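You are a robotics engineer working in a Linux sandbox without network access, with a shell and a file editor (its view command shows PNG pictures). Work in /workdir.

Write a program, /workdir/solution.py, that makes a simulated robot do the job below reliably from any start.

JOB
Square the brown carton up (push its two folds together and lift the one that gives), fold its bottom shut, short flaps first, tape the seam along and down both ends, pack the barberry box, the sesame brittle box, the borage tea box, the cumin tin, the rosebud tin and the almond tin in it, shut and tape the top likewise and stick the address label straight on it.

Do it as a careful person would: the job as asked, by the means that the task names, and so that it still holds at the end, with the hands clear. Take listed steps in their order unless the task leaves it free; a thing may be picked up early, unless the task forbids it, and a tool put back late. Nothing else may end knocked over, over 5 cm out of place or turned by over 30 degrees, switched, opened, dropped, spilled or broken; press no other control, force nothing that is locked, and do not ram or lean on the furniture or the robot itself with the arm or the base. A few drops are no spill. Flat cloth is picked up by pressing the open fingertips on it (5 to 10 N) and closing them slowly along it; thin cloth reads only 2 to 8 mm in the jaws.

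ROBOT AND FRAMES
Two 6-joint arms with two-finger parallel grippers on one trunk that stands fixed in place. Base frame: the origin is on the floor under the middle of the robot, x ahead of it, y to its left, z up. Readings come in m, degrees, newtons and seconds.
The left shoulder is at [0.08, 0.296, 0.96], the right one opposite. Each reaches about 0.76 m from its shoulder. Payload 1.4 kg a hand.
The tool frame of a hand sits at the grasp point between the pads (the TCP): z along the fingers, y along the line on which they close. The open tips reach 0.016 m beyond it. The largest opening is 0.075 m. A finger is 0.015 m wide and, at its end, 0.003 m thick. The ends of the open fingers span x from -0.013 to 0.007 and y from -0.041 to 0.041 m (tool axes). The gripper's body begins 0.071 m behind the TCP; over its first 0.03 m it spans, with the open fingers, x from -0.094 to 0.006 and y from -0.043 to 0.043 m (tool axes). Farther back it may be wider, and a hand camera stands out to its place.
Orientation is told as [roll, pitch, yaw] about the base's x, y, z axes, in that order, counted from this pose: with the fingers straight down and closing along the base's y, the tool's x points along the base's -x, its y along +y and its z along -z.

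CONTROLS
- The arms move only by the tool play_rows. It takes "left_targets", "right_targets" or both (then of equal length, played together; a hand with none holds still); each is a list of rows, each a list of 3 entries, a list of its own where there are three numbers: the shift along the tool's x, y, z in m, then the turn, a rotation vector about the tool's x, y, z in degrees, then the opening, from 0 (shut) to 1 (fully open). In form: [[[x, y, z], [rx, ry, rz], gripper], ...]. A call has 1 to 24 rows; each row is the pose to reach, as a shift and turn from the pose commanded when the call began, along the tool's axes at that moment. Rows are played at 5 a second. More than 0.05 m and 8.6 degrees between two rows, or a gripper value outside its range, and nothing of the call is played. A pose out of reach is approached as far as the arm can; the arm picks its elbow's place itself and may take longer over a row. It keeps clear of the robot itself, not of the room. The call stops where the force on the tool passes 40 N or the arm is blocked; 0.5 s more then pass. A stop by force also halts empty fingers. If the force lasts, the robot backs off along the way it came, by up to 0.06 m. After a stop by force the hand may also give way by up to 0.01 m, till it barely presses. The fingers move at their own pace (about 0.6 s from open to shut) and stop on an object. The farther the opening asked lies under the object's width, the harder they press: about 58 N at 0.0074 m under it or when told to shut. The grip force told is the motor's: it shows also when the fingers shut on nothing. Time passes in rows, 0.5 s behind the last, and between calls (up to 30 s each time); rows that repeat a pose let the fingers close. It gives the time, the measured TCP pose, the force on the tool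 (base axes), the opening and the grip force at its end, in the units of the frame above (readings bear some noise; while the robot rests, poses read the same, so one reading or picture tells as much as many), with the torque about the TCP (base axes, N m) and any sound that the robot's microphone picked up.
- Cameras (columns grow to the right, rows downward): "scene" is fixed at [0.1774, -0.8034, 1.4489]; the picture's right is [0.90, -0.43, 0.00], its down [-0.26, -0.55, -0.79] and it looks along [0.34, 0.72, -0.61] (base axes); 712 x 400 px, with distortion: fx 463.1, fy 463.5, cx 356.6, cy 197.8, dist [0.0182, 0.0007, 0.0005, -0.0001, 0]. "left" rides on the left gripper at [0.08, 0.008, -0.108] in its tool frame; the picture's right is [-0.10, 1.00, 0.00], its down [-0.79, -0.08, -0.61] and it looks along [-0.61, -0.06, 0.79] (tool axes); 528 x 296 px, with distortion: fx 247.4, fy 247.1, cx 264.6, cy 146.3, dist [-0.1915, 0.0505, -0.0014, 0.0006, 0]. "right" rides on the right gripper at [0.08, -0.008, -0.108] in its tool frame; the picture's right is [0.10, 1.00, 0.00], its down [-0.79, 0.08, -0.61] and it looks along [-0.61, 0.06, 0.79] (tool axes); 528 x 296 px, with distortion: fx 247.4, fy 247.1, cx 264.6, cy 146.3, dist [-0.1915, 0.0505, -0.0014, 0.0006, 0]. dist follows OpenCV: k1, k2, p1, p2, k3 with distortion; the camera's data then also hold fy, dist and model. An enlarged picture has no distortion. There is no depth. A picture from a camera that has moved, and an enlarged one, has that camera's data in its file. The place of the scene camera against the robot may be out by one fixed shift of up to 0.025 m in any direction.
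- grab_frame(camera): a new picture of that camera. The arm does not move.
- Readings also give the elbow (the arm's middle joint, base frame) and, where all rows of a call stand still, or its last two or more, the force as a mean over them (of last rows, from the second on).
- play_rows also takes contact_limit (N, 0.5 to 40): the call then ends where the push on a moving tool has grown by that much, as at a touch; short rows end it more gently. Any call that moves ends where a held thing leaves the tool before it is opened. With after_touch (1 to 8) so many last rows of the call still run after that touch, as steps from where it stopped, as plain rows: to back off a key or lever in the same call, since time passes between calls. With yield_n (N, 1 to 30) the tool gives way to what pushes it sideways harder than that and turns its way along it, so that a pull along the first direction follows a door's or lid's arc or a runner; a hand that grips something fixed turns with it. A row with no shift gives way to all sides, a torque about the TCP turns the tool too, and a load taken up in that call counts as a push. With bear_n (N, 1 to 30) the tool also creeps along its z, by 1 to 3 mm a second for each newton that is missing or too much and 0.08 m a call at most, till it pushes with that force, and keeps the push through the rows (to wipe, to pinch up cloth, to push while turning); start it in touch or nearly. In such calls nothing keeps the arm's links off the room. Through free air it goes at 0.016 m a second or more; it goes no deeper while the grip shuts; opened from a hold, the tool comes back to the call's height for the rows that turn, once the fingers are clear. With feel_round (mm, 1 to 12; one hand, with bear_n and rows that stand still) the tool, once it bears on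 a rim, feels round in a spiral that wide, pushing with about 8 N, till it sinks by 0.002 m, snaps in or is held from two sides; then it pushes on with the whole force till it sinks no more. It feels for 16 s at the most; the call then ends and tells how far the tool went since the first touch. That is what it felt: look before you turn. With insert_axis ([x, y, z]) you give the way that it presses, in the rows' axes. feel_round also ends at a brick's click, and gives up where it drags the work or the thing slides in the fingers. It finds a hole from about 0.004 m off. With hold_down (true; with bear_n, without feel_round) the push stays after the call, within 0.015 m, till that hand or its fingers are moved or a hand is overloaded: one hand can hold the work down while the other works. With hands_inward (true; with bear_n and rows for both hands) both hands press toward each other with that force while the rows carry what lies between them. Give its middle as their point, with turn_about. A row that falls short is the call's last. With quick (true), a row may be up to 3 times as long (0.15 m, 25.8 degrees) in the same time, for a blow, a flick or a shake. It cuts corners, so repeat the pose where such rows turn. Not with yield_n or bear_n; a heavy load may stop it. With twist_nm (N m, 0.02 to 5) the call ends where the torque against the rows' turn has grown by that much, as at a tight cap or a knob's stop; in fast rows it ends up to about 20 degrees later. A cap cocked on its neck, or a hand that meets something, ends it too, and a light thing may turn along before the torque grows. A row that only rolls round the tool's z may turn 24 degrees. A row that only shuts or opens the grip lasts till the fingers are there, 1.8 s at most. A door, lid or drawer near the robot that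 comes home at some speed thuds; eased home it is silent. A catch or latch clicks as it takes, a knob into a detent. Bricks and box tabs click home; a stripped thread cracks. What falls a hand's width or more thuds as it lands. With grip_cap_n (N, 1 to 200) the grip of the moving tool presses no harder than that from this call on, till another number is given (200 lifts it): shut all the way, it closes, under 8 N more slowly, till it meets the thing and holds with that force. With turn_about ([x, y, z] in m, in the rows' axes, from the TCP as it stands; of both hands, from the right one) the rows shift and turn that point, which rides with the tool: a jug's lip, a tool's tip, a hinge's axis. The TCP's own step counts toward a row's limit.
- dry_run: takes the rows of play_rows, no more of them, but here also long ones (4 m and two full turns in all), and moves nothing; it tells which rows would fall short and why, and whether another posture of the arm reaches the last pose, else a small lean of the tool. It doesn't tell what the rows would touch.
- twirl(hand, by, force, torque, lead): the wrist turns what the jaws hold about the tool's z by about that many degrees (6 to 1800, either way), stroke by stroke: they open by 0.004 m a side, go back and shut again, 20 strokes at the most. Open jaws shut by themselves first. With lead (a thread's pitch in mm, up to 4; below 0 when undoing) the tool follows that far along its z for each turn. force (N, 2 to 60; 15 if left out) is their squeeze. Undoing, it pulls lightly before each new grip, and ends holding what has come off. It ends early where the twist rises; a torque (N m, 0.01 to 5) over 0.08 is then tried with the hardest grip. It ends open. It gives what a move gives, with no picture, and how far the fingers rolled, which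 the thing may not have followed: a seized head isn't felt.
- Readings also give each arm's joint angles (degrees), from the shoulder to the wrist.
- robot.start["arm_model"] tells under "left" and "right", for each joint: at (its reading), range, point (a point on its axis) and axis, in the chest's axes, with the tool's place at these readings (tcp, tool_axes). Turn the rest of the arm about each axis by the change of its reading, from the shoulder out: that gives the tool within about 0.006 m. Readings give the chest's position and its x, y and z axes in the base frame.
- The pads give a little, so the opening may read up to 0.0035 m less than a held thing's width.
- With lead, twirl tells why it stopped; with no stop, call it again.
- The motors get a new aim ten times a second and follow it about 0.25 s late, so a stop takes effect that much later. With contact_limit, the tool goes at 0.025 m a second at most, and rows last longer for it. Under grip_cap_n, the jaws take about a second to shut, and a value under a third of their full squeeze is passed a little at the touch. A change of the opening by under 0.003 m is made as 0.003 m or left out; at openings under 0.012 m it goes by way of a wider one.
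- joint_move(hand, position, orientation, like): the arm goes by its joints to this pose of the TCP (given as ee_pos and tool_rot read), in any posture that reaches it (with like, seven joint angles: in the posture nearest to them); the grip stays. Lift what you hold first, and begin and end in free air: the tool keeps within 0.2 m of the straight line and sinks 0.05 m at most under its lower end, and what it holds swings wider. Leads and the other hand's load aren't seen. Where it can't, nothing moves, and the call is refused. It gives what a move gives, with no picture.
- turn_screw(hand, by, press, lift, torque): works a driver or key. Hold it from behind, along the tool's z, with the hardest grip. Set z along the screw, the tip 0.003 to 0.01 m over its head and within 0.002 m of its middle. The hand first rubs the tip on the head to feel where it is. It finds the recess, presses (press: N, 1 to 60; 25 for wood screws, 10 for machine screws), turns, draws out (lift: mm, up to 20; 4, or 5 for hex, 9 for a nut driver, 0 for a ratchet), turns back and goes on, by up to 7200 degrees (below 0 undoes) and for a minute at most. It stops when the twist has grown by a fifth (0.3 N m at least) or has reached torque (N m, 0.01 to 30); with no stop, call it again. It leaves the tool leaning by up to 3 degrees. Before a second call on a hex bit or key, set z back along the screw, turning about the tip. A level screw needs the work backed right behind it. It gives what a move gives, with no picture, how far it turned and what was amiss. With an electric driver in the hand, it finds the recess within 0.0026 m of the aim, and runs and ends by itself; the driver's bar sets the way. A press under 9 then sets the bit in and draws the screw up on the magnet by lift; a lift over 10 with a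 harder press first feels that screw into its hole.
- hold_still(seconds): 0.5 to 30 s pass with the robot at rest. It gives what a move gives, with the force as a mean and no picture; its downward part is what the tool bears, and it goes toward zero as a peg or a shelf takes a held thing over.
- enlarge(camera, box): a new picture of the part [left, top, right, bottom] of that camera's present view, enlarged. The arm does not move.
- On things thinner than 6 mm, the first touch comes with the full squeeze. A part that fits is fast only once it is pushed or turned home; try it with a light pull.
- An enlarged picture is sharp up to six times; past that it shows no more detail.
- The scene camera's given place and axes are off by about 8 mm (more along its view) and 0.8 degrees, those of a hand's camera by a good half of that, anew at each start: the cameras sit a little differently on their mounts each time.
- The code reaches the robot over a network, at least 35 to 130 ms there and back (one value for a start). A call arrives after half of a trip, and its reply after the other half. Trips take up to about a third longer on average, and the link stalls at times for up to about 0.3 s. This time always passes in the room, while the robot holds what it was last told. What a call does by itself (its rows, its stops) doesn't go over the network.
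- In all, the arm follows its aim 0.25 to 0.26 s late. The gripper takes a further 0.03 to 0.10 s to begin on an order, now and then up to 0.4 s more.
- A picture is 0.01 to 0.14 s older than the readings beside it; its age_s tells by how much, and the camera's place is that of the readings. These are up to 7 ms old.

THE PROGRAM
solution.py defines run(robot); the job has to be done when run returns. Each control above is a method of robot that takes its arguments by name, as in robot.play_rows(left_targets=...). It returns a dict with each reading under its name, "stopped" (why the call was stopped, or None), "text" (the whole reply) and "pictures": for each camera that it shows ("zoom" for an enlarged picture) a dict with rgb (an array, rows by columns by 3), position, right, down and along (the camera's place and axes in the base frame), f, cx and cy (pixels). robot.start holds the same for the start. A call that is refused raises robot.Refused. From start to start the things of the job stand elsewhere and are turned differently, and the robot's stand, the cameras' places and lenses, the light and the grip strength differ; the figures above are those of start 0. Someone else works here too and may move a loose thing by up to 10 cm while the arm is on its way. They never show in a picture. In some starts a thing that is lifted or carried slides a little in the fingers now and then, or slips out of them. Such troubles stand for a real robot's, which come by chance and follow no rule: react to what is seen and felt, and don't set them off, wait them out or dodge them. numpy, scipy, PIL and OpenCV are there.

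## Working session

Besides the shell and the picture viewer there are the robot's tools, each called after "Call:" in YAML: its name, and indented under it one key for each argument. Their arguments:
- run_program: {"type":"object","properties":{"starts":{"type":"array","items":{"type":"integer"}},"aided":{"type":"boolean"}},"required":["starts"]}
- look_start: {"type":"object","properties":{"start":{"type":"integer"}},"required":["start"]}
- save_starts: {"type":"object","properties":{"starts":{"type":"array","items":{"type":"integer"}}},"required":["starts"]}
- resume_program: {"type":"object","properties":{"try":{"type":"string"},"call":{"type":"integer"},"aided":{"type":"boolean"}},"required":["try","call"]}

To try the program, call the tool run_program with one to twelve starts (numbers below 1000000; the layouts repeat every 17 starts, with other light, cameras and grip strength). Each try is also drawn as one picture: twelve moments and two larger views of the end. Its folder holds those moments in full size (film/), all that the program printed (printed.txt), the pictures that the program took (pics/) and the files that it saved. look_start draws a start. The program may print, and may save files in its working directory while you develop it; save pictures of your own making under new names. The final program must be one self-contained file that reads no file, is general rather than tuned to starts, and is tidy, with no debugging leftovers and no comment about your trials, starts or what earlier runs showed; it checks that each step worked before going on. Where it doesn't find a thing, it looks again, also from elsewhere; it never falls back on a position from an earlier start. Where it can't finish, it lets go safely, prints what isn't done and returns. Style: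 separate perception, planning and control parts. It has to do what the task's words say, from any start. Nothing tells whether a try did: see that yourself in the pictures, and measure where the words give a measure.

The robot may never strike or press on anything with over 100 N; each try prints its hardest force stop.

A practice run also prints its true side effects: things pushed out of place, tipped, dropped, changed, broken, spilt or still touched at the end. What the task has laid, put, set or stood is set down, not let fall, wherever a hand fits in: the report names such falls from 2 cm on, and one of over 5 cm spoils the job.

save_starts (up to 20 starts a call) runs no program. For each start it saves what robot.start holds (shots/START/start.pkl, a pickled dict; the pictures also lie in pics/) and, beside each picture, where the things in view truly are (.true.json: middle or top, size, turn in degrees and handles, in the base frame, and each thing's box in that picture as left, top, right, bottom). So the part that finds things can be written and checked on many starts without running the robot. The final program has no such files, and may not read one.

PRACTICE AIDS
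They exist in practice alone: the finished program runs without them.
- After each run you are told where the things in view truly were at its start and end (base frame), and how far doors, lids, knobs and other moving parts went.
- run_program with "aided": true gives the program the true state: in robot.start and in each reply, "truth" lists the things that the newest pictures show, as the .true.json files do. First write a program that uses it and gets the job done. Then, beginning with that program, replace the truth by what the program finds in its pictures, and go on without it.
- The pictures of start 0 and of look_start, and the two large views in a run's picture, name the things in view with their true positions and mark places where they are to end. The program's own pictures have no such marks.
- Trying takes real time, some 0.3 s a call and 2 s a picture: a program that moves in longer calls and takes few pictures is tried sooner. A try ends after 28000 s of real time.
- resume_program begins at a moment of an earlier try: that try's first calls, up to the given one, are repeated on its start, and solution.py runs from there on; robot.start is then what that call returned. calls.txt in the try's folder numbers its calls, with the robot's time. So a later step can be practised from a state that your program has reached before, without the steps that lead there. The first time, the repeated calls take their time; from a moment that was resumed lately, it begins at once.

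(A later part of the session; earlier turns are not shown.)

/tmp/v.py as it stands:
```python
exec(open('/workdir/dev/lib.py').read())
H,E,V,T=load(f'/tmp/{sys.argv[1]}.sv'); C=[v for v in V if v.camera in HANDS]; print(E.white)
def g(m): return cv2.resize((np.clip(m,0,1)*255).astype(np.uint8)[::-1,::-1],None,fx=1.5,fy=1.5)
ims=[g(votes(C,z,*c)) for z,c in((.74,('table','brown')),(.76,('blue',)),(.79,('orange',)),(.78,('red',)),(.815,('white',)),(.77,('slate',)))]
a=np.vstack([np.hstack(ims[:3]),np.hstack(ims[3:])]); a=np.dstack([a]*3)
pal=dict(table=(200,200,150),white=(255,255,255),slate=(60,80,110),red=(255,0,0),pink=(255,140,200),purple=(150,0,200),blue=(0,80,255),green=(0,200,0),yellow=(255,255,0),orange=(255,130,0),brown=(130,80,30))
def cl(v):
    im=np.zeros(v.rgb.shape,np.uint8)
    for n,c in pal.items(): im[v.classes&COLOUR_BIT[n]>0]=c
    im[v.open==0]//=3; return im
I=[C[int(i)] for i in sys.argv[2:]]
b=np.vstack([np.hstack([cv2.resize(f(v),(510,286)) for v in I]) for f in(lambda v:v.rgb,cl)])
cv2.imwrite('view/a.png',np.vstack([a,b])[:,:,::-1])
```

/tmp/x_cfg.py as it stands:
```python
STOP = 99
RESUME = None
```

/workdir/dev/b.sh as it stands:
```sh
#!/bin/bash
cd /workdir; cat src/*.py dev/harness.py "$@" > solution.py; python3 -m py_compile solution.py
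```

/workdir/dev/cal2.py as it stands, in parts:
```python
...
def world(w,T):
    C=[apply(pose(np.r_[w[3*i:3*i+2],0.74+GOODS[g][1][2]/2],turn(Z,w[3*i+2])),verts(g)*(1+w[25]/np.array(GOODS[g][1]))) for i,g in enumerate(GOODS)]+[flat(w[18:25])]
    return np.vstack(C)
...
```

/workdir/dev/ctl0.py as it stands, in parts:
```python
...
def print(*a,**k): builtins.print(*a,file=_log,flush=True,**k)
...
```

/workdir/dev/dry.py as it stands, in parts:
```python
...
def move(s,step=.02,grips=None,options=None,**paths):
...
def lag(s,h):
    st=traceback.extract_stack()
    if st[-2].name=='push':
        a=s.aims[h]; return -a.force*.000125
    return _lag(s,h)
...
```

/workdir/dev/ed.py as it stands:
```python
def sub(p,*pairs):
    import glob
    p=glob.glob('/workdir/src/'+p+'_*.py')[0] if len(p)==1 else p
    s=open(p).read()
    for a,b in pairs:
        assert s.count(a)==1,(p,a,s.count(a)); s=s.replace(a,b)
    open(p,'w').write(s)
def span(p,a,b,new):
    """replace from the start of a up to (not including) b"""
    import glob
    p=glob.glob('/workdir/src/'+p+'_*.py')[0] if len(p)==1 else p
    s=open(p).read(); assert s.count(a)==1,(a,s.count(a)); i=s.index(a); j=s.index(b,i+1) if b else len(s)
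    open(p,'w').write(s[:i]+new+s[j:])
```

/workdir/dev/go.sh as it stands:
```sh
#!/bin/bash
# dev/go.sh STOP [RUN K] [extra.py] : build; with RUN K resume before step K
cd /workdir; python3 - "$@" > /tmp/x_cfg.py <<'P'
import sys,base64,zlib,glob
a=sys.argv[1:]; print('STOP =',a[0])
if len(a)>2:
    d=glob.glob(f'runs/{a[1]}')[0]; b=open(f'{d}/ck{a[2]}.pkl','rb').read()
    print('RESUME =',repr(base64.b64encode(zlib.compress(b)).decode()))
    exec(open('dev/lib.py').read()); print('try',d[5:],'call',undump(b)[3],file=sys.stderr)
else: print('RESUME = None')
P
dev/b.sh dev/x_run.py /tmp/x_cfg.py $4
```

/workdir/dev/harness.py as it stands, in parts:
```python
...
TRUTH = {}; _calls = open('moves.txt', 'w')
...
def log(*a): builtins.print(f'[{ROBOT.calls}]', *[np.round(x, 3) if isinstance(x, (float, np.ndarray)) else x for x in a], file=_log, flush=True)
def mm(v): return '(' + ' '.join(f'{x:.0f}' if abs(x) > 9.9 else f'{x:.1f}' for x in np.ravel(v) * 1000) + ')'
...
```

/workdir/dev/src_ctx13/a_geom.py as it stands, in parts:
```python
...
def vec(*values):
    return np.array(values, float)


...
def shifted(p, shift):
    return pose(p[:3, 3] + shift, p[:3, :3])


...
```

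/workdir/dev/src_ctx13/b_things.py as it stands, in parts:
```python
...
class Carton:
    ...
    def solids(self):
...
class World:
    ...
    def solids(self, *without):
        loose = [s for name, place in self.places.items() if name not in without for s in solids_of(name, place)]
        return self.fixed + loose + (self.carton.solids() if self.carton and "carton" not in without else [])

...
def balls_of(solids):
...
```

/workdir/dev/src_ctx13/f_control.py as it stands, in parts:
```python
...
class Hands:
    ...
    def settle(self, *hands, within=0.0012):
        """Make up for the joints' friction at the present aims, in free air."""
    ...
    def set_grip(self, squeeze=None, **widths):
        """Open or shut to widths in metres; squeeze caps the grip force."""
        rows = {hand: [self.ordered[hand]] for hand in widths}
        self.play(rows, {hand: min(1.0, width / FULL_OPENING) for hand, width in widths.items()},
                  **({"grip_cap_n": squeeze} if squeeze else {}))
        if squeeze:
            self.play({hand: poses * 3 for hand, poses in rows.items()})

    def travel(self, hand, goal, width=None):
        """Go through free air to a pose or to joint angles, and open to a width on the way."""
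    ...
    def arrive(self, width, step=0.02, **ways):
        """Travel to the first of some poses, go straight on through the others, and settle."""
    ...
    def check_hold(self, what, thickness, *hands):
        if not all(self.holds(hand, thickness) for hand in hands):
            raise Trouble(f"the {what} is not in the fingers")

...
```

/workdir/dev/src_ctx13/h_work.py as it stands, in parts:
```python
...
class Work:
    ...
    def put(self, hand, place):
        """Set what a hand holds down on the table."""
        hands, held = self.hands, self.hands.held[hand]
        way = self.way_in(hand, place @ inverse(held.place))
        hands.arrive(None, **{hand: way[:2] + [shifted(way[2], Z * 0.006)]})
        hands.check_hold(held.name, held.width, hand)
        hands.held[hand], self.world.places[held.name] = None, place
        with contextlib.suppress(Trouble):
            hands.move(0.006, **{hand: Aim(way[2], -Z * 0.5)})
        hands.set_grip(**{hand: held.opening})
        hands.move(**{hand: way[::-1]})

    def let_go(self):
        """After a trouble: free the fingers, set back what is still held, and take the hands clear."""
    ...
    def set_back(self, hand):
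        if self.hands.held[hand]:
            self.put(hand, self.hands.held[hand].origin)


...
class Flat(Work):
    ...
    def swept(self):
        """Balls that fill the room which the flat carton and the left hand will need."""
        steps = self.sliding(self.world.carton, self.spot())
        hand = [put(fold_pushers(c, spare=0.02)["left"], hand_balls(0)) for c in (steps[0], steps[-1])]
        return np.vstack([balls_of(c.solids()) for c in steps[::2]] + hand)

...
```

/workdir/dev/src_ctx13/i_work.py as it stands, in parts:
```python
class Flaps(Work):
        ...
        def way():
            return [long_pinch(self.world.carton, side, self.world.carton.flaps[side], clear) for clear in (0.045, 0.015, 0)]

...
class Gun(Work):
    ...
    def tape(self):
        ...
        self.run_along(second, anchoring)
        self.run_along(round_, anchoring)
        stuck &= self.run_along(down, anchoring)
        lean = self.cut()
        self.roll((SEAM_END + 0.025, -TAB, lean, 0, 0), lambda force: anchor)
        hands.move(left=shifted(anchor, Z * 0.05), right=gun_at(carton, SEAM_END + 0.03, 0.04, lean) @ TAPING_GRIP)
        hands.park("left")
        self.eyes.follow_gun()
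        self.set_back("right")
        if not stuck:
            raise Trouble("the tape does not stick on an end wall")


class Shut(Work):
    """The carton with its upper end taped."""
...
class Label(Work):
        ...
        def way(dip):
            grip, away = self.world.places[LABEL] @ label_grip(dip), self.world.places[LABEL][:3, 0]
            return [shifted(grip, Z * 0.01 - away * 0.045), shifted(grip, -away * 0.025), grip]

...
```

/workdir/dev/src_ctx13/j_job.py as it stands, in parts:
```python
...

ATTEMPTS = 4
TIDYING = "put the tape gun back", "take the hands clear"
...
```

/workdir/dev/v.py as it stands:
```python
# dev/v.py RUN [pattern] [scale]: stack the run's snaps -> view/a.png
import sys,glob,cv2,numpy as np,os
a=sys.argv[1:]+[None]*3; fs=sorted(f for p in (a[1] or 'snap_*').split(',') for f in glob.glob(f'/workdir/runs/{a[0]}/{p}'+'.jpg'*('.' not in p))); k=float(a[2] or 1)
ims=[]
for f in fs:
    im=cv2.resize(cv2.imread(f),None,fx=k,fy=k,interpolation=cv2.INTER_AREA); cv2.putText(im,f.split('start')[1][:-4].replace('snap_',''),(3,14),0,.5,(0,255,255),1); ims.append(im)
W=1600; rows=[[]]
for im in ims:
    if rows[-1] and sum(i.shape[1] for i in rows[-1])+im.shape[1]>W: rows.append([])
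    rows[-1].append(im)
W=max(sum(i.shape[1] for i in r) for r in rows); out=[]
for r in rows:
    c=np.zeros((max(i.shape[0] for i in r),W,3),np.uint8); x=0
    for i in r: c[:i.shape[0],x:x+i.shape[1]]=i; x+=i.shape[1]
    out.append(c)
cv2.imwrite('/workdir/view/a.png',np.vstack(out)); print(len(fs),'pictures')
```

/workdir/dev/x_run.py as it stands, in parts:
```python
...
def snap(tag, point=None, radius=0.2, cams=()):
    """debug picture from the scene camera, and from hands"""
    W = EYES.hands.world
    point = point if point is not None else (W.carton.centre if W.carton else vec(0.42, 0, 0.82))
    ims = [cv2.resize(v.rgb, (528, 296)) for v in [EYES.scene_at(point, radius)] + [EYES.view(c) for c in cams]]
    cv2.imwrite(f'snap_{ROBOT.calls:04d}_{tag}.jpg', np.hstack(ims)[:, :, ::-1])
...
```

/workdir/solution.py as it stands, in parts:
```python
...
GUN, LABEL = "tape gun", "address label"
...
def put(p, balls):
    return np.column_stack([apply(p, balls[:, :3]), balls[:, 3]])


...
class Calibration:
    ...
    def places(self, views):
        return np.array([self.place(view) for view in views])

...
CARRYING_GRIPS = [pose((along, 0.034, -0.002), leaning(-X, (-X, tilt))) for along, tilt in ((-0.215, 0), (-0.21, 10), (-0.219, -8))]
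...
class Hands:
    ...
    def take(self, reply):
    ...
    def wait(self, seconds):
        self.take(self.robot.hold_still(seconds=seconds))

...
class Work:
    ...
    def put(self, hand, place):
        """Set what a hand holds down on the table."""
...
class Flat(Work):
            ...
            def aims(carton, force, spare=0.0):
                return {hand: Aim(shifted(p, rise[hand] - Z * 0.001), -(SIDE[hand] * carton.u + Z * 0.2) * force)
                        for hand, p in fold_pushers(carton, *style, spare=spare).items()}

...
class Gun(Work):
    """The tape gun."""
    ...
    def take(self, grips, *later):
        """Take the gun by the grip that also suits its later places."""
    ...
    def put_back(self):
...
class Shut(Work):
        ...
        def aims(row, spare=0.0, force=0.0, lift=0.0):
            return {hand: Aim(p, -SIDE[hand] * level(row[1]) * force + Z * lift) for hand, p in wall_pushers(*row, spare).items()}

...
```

```bash
cd /workdir; for s in 111 116; do grep -B2 -A1 thud runs/093_start$s/moves.txt | cut -c1-120; done; echo 110; awk '$1>=924 && $1<=946' runs/093_start110/moves.txt | cut -c1-140; echo 104;  awk '$1>=843 && $1<=862' runs/093_start104/moves.txt | cut -c1-140; echo 115; sed -n '68,90p' runs/093_start115/log.txt | cut -c1-110; python3 - <<'E'
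import cv2,glob,numpy as np
fs=[glob.glob(f'runs/093_start{s}/snap_{c}*fail.jpg')[0] for s,c in ((110,'0935'),(104,'0852'),(115,'0352'),(113,'0836'))]
cv2.imwrite('view/a.png',cv2.resize(np.vstack([cv2.imread(f) for f in fs]),None,fx=.85,fy=.85))
E
```

```text
420 815 send L7 z0.903 w0.0 g39 R7 z0.892 w0.0 g42 
421 816 send L2 z0.897 w0.0 g39 R2 z0.888 w0.0 g41 
422 818 send L6 z0.892 w0.0 g39 R6 z0.884 w0.0 g42  heard: thud
423 822 send R20 z1.038 w0.0 g41 
454 842 send L7 z0.900 w0.0 g39 R7 z0.891 w0.0 g38 
455 843 send L2 z0.895 w0.0 g39 R2 z0.888 w0.0 g38 
456 845 send L6 z0.890 w0.0 g39 R6 z0.884 w0.0 g38  heard: thud
457 850 send R21 z1.041 w0.0 g38 
110
924 1675 send L15 z0.857 w0.0 g42 R15 z0.965 w21.8 g55 
925 1677 send L6 z0.900 w0.0 g42 R6 z1.060 w21.8 g56 
926 1682 send L17 z1.041 w0.0 g42 
928 1688 send R24 z0.921 w21.8 g55 
929 1690 send R7 z0.839 w0.0 g42 stopped in row 7 (right hand): the held thing left the tool; the commanded pose is now the measured one
930 1692 wait 
931 1692 resync 
932 1693 resync 
936 1694 send L1 z1.040 w0.0 g42 R1 z0.838 w0.0 g42 
937 1700 send R24 z1.022 w0.0 g42 
938 1701 send R4 z1.043 w0.0 g41 
939 1702 resync 
940 1703 resync 
941 1706 send L15 z1.025 w0.0 g42 
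943 1710 send L15 z1.038 w0.0 g42 
944 1715 send R20 z1.026 w0.0 g41 
946 1720 send R20 z1.045 w0.0 g42 
104
843 1513 send L14 z0.860 w0.0 g42 R14 z0.973 w21.8 g55 
844 1514 send L6 z0.900 w0.0 g42 R6 z1.067 w21.8 g55 
845 1519 send L18 z1.041 w0.0 g43 
847 1526 send R24 z1.216 w21.8 g55 stopped in row 24 (right hand): the arm was blocked; the commanded pose is now the measured one
848 1527 resync 
849 1527 resync 
853 1528 send L1 z1.041 w0.0 g43 R1 z1.165 w21.8 g55 
854 1535 send R24 z1.069 w21.8 g55 
855 1540 send R24 z0.858 w21.8 g55 
856 1542 send R4 z0.835 w21.8 g55 
857 1543 send R4 z0.769 w21.8 g55 
858 1544 send R1 z0.768 w21.8 g55 
859 1545 send R1 z0.768 w21.8 g55 
860 1546 send R1 z0.768 w21.8 g55 
861 1547 send R4 z0.766 w21.8 g55 
862 1548 send R1 z0.761 w59.8 g0 
115
[328] roll (-138 -45) [0 0 0] (-4.6 3.4 2.3)
[329] roll (-138 -45) [0 0 0] (-3.0 2.4 -0.8) 
[330] gun in hand (5.9 -0.5 -7.5) 2.909 90 0.989
[331] roll (-126 -45) [0. 6. 0.] (-0.3 1.7 0.7) heard: rip
[332] roll (-126 -36) [0. 6. 0.] (-0.6 2.4 1.8) heard: rip
[333] roll (-126 -26) [0. 6. 0.] (-0.9 1.7 1.9) 
[334] roll (-126 -17) [0. 6. 0.] (-0.8 1.7 -0.0) heard: rip
[335] roll (-126 -8.0) [0. 6. 0.] (-1.1 0.5 -2.3) 
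[336] gun in hand (6.2 -0.6 -8.2) 3.318 90 0.989
[337] roll (-126 2.0) [0 3 0] (-38 0.8 -6.9) heard: rip
[338] roll (-123 12) [0 1 0] (-22 -2.0 1.4) 
[339] roll (-113 17) [0 0 0] (-4.8 -1.6 3.5) 
[340] roll (-102 15) [0 0 1] (-0.0 0.9 5.8) 
[341] roll (-98 13) [0 0 3] (2.7 0.3 4.6) 
[342] roll (-96 12) [0 0 9] (4.2 -0.3 3.1) 
[343] gun in hand (5.9 -0.7 -8.8) 3.628 89 0.989
[344] roll (-80 12) [0 0 9] (16 -3.3 2.4)
[345] roll (-64 12) [0 0 9] (15 -3.6 2.6) 
[346] roll (-48 12) [0 0 9] (8.7 -3.1 2.5) 
[347] roll (-32 12) [0 0 9] (3.2 -2.7 2.6) 
[348] roll (-16 12) [0 0 9] (1.9 -2.8 2.6) 
[349] roll (0.0 12) [0 0 9] (2.6 -2.8 2.7) 
[349] FAIL Trouble('the tape does not stick') close:2617>tape:2593
```

View /workdir/view/a.png

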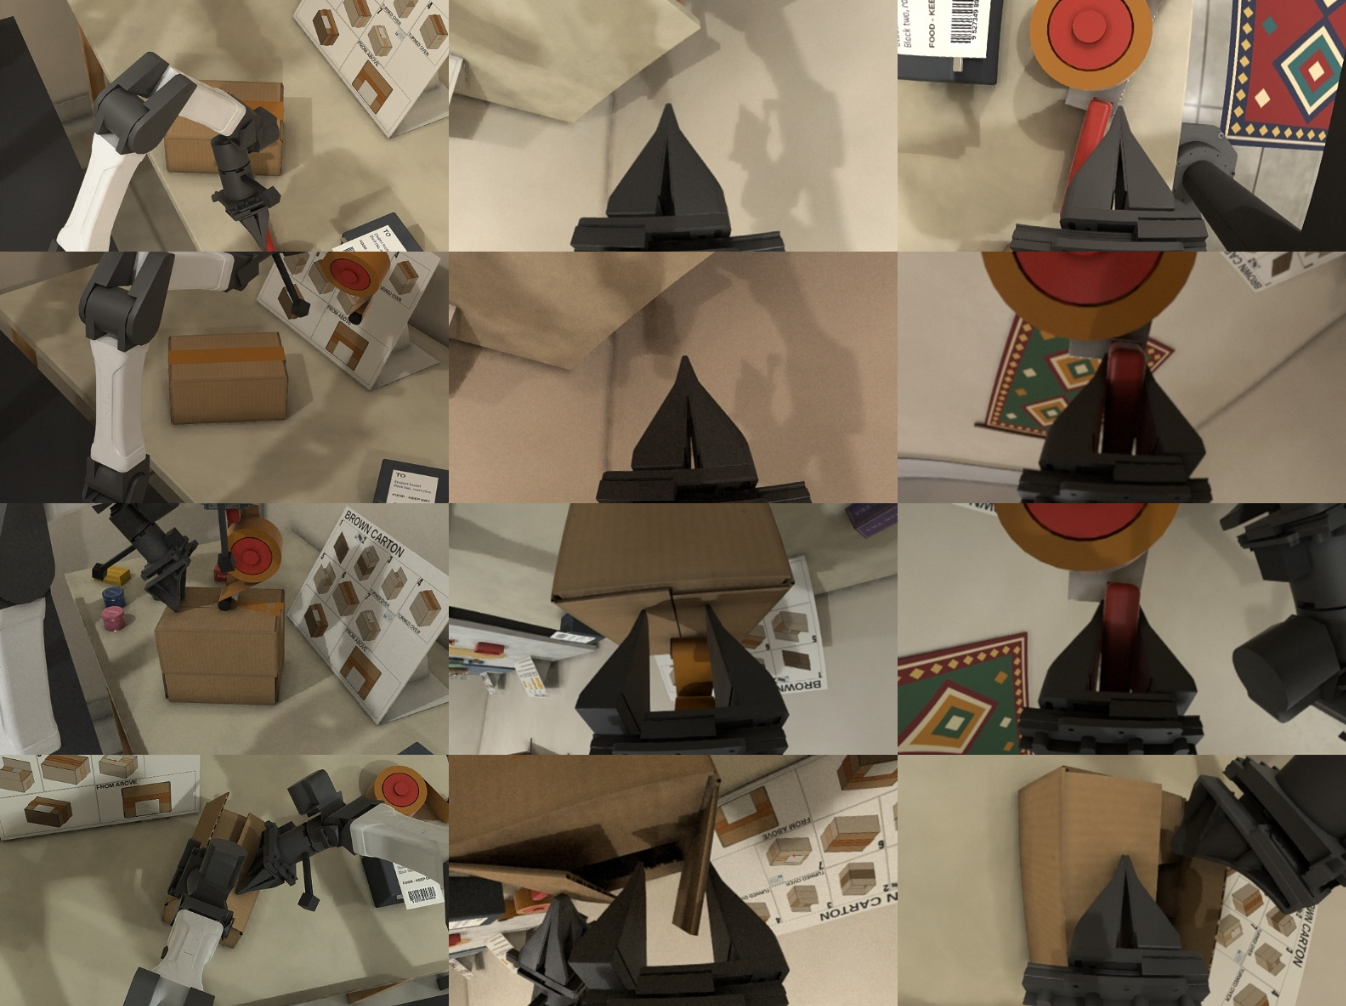

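```bash
cd /workdir; python3 - <<'E'
import re,glob
for d in sorted(glob.glob('runs/093_start*')):
    out='';
    for l in open(d+'/log.txt'):
        if ' roll ' in l:
            m=re.search(r'roll \((\S+) (\S+)\) \[.*\] \((\S+) (\S+) (\S+)\)',l); 
            if m[1]=='-138' and not out.endswith('_'): out+='\n   _'
            elif m[1]=='-138': continue
            else:
                out+=('S' if 'snap' in l else 'r' if 'rip' in l else '.')
                if abs(float(m[3]))>18: out+=f'({m[3]})'
        elif 'gun in hand' in l and not out.endswith('_'): out+=' '
    print(d[-3:],out)
E
python3 - <<'E'
import cv2,glob,numpy as np
a=cv2.imread(glob.glob('runs/093_start115/snap_0352*')[0])[40:250,150:400]
ims=[cv2.resize(a,(500,420),interpolation=cv2.INTER_CUBIC)]
for f in sorted(glob.glob('runs/093_start115/snap_*done4*')+glob.glob('runs/093_start115/ov_0375*')):
    b=cv2.imread(f); ims.append(cv2.resize(b[:,-300:] if 'ov_' in f else b[30:270,120:400],(480,420),interpolation=cv2.INTER_CUBIC))
cv2.imwrite('view/a.png',np.hstack(ims))
E
```

```text
100  
   _rr.r. .(-21)r.... .rrrrr rrrr.rr ..... r.r.rS.  
   _r.r.r .(-23).(-19)...r .rrrrr rrrrr.r ..... r.rr..S. 
101  
   _rr.r. ....r. .rrrrr rrr.rrr ....r ..rr.S. 
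104  
   _rr.r. ....r. .rrrrr rrrr.rr ..... rr.r.S.  
   _r.r.r .(-32).(-20)..r. .rrr.r r.rrr.r ..... r.rr.S.  
   _rr.r. .(-30)...r. .rrrrr r.rrr.r ..... r.rr.S. 
106  
   _rr.r. ....r. .(19)rrrrr rrrr.rr ..... r.rr.S.  
   _r.rr. r(-26)..... .rrrrr rrrr.rr ..... r.rr..S. 
108  
   _rr.r. r(-23)..... .rrrrr rrrr.rr ....r ..rr.S.  
   _rr.r. r(-27)r(-19).r.. .rrrrr r.rr.rr ..... rr.r.S. 
110  
   _rr.r. .(-29)..r.. .rrrrr rrrr.rr ..... rr.r.S.  
   _rr.r. .(-35).(-21).r.. .rrrrr r.rrr.r ..... r.rr.S.  
   _rr..r .(-32)...r. .rrrrr rrrr.rr ..... r.rr.S. 
111  
   _rr.r. r(-38).(-20).... .rrrrr rrrr.rr ..... r.rr.S.  
   _r.rr. .(-38).(-22)..r. .rrrrr r.rrr.r ..... rr.r.S. 
112  
   _rr.r. .(-39).(-21)..r. .rrrrr rrrrr.r ..... r.rr.S.  
   _r.rr. r(-44).(-24).... .rrrrr r.rrrr. ....r ..rr.S. 
113  
   _rr.r. .(-31).r... .rrrrr rrrr.rr ..... rr.r.S.  
   _rr.r. .(-29)...r. .rrrrr rrrr.rr ..... r.r.rS. 
114  
   _rr.r. r(-33).(-22).... .rrrrr rrrr.rr ..... rr.r.S. 
115  
   _rr.r. r(-38).(-22).... ...... 
   _rr.r. .....r .rrrrr rrrr.rr ..... rr.r.S.  
   _rr.r. .(-23).(-21)..r. ..rr.r r.rrr.r ..... r.r..S. 
116  
   _rr.r. ..r... .rrrrr rrrr.rr ..... rr.r.S.  
   _r.rr. .(-22)...r.(27) r.rr..... rrr.rr rrrr.rr ..... rr.r.S. 
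```

View /workdir/view/a.png

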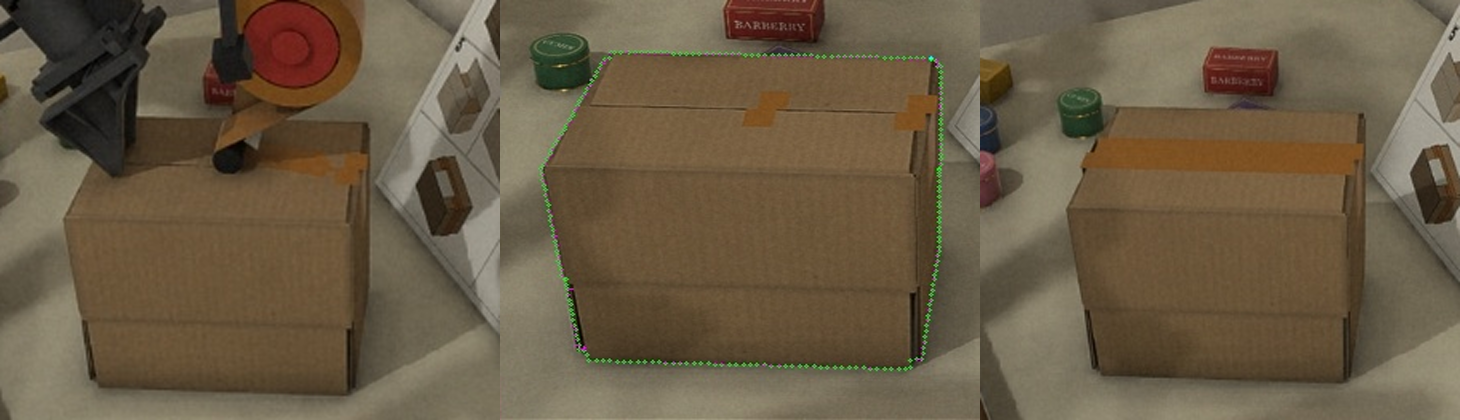

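```bash
cd /workdir; cat > /tmp/e3.py <<'E'
exec(open('dev/ed.py').read())
sub('j',("ATTEMPTS = 4","ATTEMPTS = 8"))
sub('h',('''        """Set what a hand holds down on the table."""
''','''        """Set what a hand holds down on the table. A thing that has tilted in the fingers touches early; a light grip lets it turn back."""
'''),('''        hands.arrive(None, **{hand: way[:2] + [shifted(way[2], Z * 0.006)]})
        hands.check_hold(held.name''','''        hands.travel(hand, way[0])
        hands.move(**{hand: [way[1], shifted(way[2], Z * 0.006)]})
        log('put', mm(hands.lag(hand)))  #D
        if np.linalg.norm(hands.lag(hand)) > 0.011:
            hands.set_grip(8, **{hand: 0})
            log('loosened', mm(hands.lag(hand)))  #D
        else:
            hands.settle(hand)
        hands.check_hold(held.name'''),
('''        """Balls that fill the room which the flat carton and the left hand will need."""''',
 '''        """Balls that fill the room which the left hand and the carton will need; the carton swings as it is stood up."""'''),
('''        return np.vstack([balls_of(c.solids()) for c in steps[::2]] + hand)''',
 '''        swing = balls_of(steps[-1].solids()) + vec(0, 0, 0, 0.04)
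        return np.vstack([balls_of(c.solids()) for c in steps[::2]] + hand + [swing])'''))
sub('i',('''        self.set_back("right")
        if not stuck:''','''        try:
            self.set_back("right")
        except Trouble as trouble:
            print(f"Trying to lay the tape gun down: {trouble}.")
            self.let_go()
        if not stuck:'''))
E
python3 /tmp/e3.py; cat dev/dry2.sh; (timeout 570 python3 dev/dry.py 1 4 0 1 2 3 4 5 6 7 8 > /tmp/dA.txt 2>&1 &); timeout 570 python3 dev/dry.py 1 4 9 10 11 12 13 14 15 16; sleep 20; cat /tmp/dA.txt
```

```text
#!/bin/bash
cd /workdir; export OMP_NUM_THREADS=1 OPENBLAS_NUM_THREADS=1
python3 dev/dry.py $1 $2 0 1 2 3 4 5 6 7 8 > /tmp/d1.txt 2>&1 &
python3 dev/dry.py $1 $2 9 10 11 12 13 14 15 16 > /tmp/d2.txt 2>&1; wait; cat /tmp/d1.txt /tmp/d2.txt | cut -c1-420
9 21s calls 86   3 took 17
10 18s calls 79   3 took 16
11 15s calls 70
12 14s calls 95
13 18s calls 87
14 30s calls 94   3 took 18
15 11s calls 71
16 23s calls 102
0 29s calls 103   3 took 22
1 14s calls 95
2 10s calls 71
3 22s calls 86   3 took 19
4 19s calls 87   3 took 16
5 22s calls 86   3 took 19
6 14s calls 87
7 21s calls 95   3 took 17
8 14s calls 87
```

View /workdir/view/a.png

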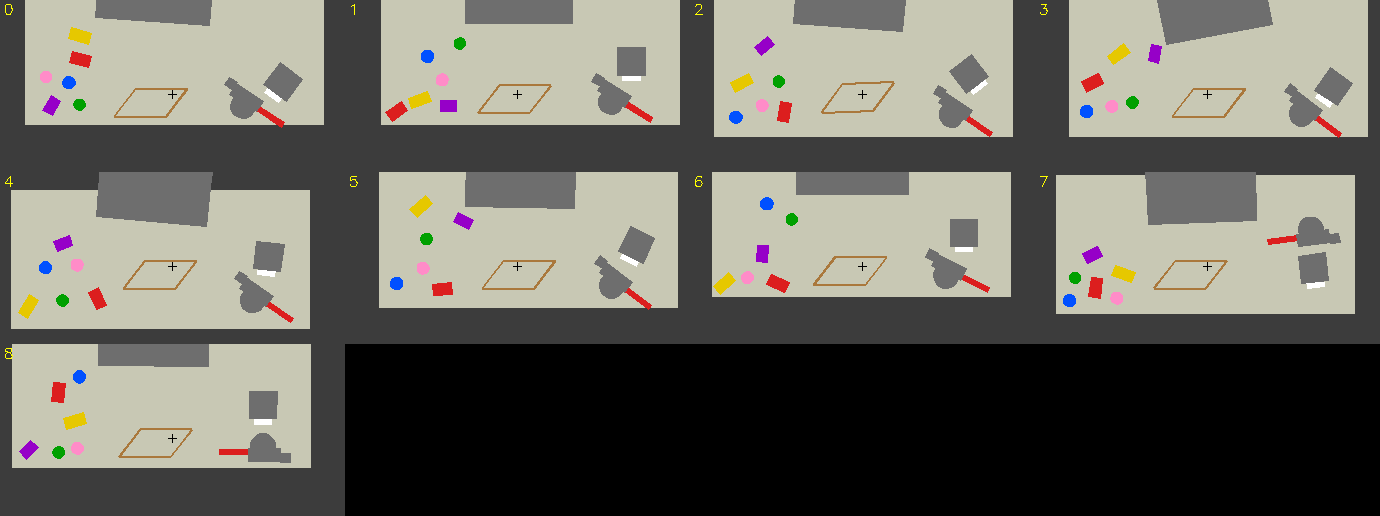

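```bash
cd /workdir; cat > /tmp/x_tilt.py <<'E'
def after(H, E):
    g = Gun(H, E); home = H.world.places[GUN]
    g.take(CARRYING_GRIPS, home); snap('taken', home[:3, 3], .2, ['right'])
    H.move(right=shifted(H.aims['right'].pose, -Z * 0.02))
    H.set_grip(10, right=0); H.wait(1); H.set_grip(200, right=0); snap('tilted', home[:3, 3], .2, ['right']); log(TRUTH['red tape gun'])
    H.move(right=shifted(H.aims['right'].pose, Z * 0.08))
    g.put('right', home); snap('put', home[:3, 3], .2, ['right']); log(TRUTH['red tape gun'])
    g.put_back(); log(TRUTH['red tape gun'])
E
dev/go.sh 1; cat src/*.py dev/harness.py dev/x_run.py /tmp/x_cfg.py /tmp/x_tilt.py > solution.py
```

```text
(no output)
```

Call:
run_program:
  starts: [100,101]
  aided: true

```text
start 100: the program ran to its end; ended at 172 s after 107 calls; force stops 0; side effects: none; picture: runs/094_start100/film.png
truly, at the start (base frame, m): brown carton middle [0.47, 0.058, 0.742], turned -90.0 degrees; barberry box middle [0.267, 0.325, 0.758], turned -83.0 degrees; brown carton inside top [0.425, 0.058, 0.818], turned -90.0 degrees; sesame brittle box middle [0.442, 0.457, 0.755], turned 81.0 degrees; borage tea box middle [0.618, 0.25, 0.76], turned 4.0 degrees; cumin tin middle [0.485, 0.266, 0.759], turned 5.0 degrees; rosebud tin middle [0.328, 0.53, 0.76], turned 65.0 degrees; almond tin middle [0.352, 0.276, 0.76], turned -155.0 degrees; address label middle [0.483, -0.478, 0.815], turned -63.0 degrees; brown carton back bottom flap middle [0.38, -0.092, 0.751], turned to 0.0 degrees (shut 90.0, open 0.0); brown carton front bottom flap middle [0.381, 0.058, 0.742], turned to 0.0 degrees (shut 90.0, open 0.0); brown carton left bottom flap middle [0.385, 0.093, 0.748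], turned to 0.0 degrees (shut 90.0, open 0.0); brown carton back wall middle [0.469, -0.092, 0.751], turned to 178.0 degrees (shut 90.0, open 0.0); brown carton left wall middle [0.47, 0.093, 0.748], turned to 2.0 degrees (shut 90.0, open 0.0); brown carton left top flap middle [0.555, 0.092, 0.748], turned to 0.0 degrees (shut 90.0, open 0.0); brown carton back top flap middle [0.558, -0.093, 0.751], turned to 0.0 degrees (shut 90.0, open 0.0)
truly, at the end (base frame, m): brown carton middle [0.47, 0.058, 0.742], turned -90.0 degrees; barberry box middle [0.267, 0.325, 0.758], turned -83.0 degrees; brown carton inside top [0.425, 0.058, 0.818], turned -90.0 degrees; sesame brittle box middle [0.442, 0.457, 0.755], turned 81.0 degrees; borage tea box middle [0.618, 0.25, 0.76], turned 4.0 degrees; cumin tin middle [0.485, 0.266, 0.759], turned 5.0 degrees; rosebud tin middle [0.328, 0.53, 0.76], turned 65.0 degrees; almond tin middle [0.352, 0.276, 0.76], turned -155.0 degrees; address label middle [0.483, -0.478, 0.815], turned -63.0 degrees; red tape gun middle [0.476, -0.269, 0.769], turned -7.0 degrees; brown carton right wall middle [0.469, -0.128, 0.744], turned to 2.0 degrees (shut 90.0, open 0.0); brown carton right bottom flap middle [0.384, -0.127, 0.744], turned to -0.0 degrees (shut 90.0, open 0.0); label feeder middle [0.507, -0.466, 0.777], turned -63.0 degrees; brown carton back wall middle [0.469, -0.092, 0.751], turned to 178.0 degrees (shut 90.0, open 0.0); brown carton back bottom flap middle [0.38, -0.092, 0.751], turned to 0.0 degrees (shut 90.0, open 0.0); brown carton back top flap middle [0.558, -0.093, 0.751], turned to 0.0 degrees (shut 90.0, open 0.0)
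truly, parts that move: brown carton back bottom flap turns from 90 (shut) to 0 (open) degrees: 0 at the start, 0 to 0 on the way, 0 at the end; brown carton front bottom flap turns from 90 (shut) to 0 (open) degrees: 0 at the start, 0 to 0 on the way, 0 at the end; brown carton left bottom flap turns from 90 (shut) to 0 (open) degrees: 0 at the start, 0 to 0 on the way, 0 at the end; brown carton back wall turns from 90 (shut) to 0 (open) degrees: 178 at the start, 178 to 178 on the way, 178 at the end; brown carton left wall turns from 90 (shut) to 0 (open) degrees: 2 at the start, 2 to 2 on the way, 2 at the end; brown carton left top flap turns from 90 (shut) to 0 (open) degrees: 0 at the start, 0 to 0 on the way, 0 at the end; brown carton back top flap turns from 90 (shut) to 0 (open) degrees: 0 at the start, 0 to 0 on the way, 0 at the end; brown carton front top flap turns from 90 (shut) to 0 (open) degrees: 0 at the start, 0 to 0 on the way, 0 at the end

start 101: the program ran to its end; ended at 171 s after 109 calls; force stops 0; side effects: none; picture: runs/094_start101/film.png
truly, at the start (base frame, m): brown carton middle [0.48, -0.032, 0.742], turned -74.0 degrees; barberry box middle [0.711, 0.262, 0.758], turned -138.0 degrees; brown carton inside top [0.437, -0.044, 0.818], turned -74.0 degrees; sesame brittle box middle [0.488, 0.17, 0.755], turned 72.0 degrees; borage tea box middle [0.681, 0.102, 0.76], turned 79.0 degrees; cumin tin middle [0.512, 0.373, 0.759], turned -65.0 degrees; rosebud tin middle [0.588, 0.143, 0.76], turned -101.0 degrees; almond tin middle [0.476, 0.287, 0.76], turned -58.0 degrees; address label middle [0.453, -0.553, 0.815], turned -85.0 degrees; brown carton front bottom flap middle [0.394, -0.057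, 0.742], turned to 0.0 degrees (shut 90.0, open 0.0); brown carton left bottom flap middle [0.388, -0.022, 0.748], turned to 0.0 degrees (shut 90.0, open 0.0); brown carton back bottom flap middle [0.435, -0.201, 0.751], turned to 0.0 degrees (shut 90.0, open 0.0); brown carton left wall middle [0.47, 0.002, 0.748], turned to 2.0 degrees (shut 90.0, open 0.0); brown carton right bottom flap middle [0.449, -0.233, 0.744], turned to -0.0 degrees (shut 90.0, open 0.0); brown carton back wall middle [0.521, -0.176, 0.751], turned to 178.0 degrees (shut 90.0, open 0.0); brown carton left top flap middle [0.552, 0.025, 0.748], turned to 0.0 degrees (shut 90.0, open 0.0)
truly, at the end (base frame, m): brown carton middle [0.48, -0.032, 0.742], turned -74.0 degrees; barberry box middle [0.711, 0.262, 0.758], turned -138.0 degrees; brown carton inside top [0.437, -0.044, 0.818], turned -74.0 degrees; sesame brittle box middle [0.488, 0.17, 0.755], turned 72.0 degrees; borage tea box middle [0.681, 0.102, 0.76], turned 79.0 degrees; cumin tin middle [0.512, 0.373, 0.759], turned -65.0 degrees; rosebud tin middle [0.588, 0.143, 0.76], turned -101.0 degrees; almond tin middle [0.476, 0.287, 0.76], turned -58.0 degrees; address label middle [0.453, -0.553, 0.815], turned -85.0 degrees; red tape gun middle [0.565, -0.371, 0.769], turned 14.0 degrees; brown carton right wall middle [0.531, -0.21, 0.744], turned to 2.0 degrees (shut 90.0, open 0.0); brown carton right bottom flap middle [0.449, -0.233, 0.744], turned to -0.0 degrees (shut 90.0, open 0.0); brown carton back wall middle [0.521, -0.176, 0.751], turned to 178.0 degrees (shut 90.0, open 0.0); brown carton back bottom flap middle [0.435, -0.201, 0.751], turned to 0.0 degrees (shut 90.0, open 0.0); label feeder middle [0.479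, -0.55, 0.777], turned -85.0 degrees; brown carton back top flap middle [0.606, -0.152, 0.751], turned to 0.0 degrees (shut 90.0, open 0.0)
truly, parts that move: brown carton front bottom flap turns from 90 (shut) to 0 (open) degrees: 0 at the start, 0 to 0 on the way, 0 at the end; brown carton left bottom flap turns from 90 (shut) to 0 (open) degrees: 0 at the start, 0 to 0 on the way, 0 at the end; brown carton back bottom flap turns from 90 (shut) to 0 (open) degrees: 0 at the start, 0 to 0 on the way, 0 at the end; brown carton left wall turns from 90 (shut) to 0 (open) degrees: 2 at the start, 2 to 2 on the way, 2 at the end; brown carton right bottom flap turns from 90 (shut) to 0 (open) degrees: -0 at the start, -0 to -0 on the way, -0 at the end; brown carton back wall turns from 90 (shut) to 0 (open) degrees: 178 at the start, 178 to 178 on the way, 178 at the end; brown carton left top flap turns from 90 (shut) to 0 (open) degrees: 0 at the start, 0 to 0 on the way, 0 at the end; brown carton front top flap turns from 90 (shut) to 0 (open) degrees: 0 at the start, 0 to 0 on the way, 0 at the end
```

```bash
cd /workdir; for s in 100 101; do tail -n 9 runs/094_start$s/log.txt | cut -c1-250; done; python3 dev/v.py '094*' 'snap_*' 0.5
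```

```text
[79] SPOT True tape -6,2,0.3d
[80] down (-1.9 0.5 -3.2)
[81] SPOT True tape -9,3,0.5d
[95] {'name': 'red tape gun', 'centre': [0.47, -0.267, 0.805], 'size': [0.307, 0.125, 0.058], 'yaw': -7.0, 'tilt': 15, 'foot_top_z': [0.736, 0.874], 'handles': [[0.379, -0.273, 0.83]]}
[98] put (-32 0.2 -16)
[100] loosened (-24 0.8 -8.3)
[105] {'name': 'red tape gun', 'centre': [0.476, -0.269, 0.769], 'size': [0.307, 0.125, 0.058], 'yaw': -7.0, 'tilt': 0, 'foot_top_z': [0.74, 0.798], 'handles': [[0.381, -0.275, 0.769]]}
[107] SPOT True tape -6,1,0.1d
[107] {'name': 'red tape gun', 'centre': [0.476, -0.269, 0.769], 'size': [0.307, 0.125, 0.058], 'yaw': -7.0, 'tilt': 0, 'foot_top_z': [0.74, 0.798], 'handles': [[0.381, -0.275, 0.769]]}
[79] SPOT True tape -0,1,0.3d
[80] down (-3.0 -1.4 -4.0)
[81] SPOT True tape -4,1,0.3d
[97] {'name': 'red tape gun', 'centre': [0.562, -0.37, 0.809], 'size': [0.307, 0.125, 0.058], 'yaw': 14.0, 'tilt': 17, 'foot_top_z': [0.736, 0.882], 'handles': [[0.48, -0.409, 0.836]]}
[100] put (-29 4.1 -26)
[102] loosened (-27 3.8 -24)
[107] {'name': 'red tape gun', 'centre': [0.565, -0.371, 0.769], 'size': [0.307, 0.125, 0.058], 'yaw': 14.0, 'tilt': 0, 'foot_top_z': [0.74, 0.798], 'handles': [[0.479, -0.41, 0.769]]}
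[109] SPOT True tape -3,0,0.4d
[109] {'name': 'red tape gun', 'centre': [0.565, -0.371, 0.769], 'size': [0.307, 0.125, 0.058], 'yaw': 14.0, 'tilt': 0, 'foot_top_z': [0.74, 0.798], 'handles': [[0.479, -0.41, 0.769]]}
6 pictures
```

View /workdir/view/a.png

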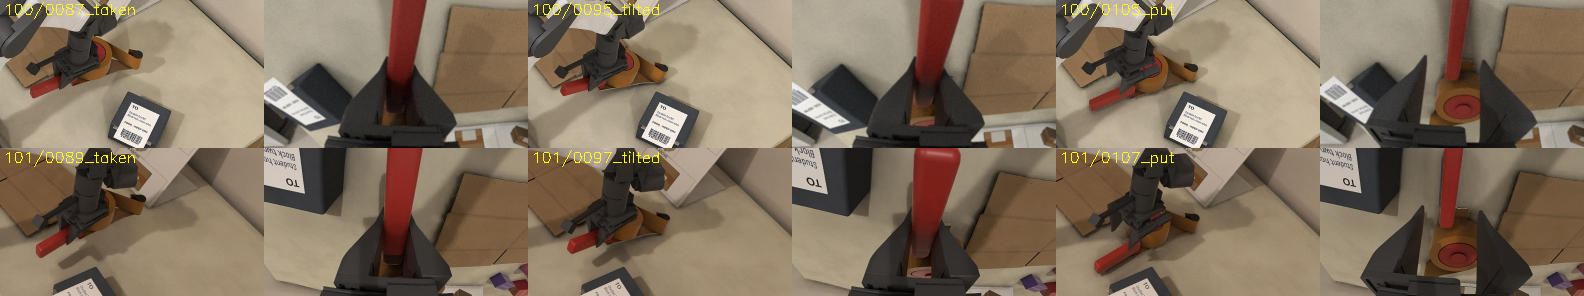

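```bash
cd /workdir; python3 - <<'E'
exec(open('dev/ed.py').read())
sub('h',('''            hands.set_grip(8, **{hand: 0})
''','''            hands.set_grip(8, **{hand: 0})
            hands.wait(1.5)
'''))
E
rm -rf dev/src_ctx13; cp -r src dev/src_ctx14; dev/go.sh 99; tail -3 solution.py
```

```text
Hands.play = play
STOP = 99
RESUME = None
```

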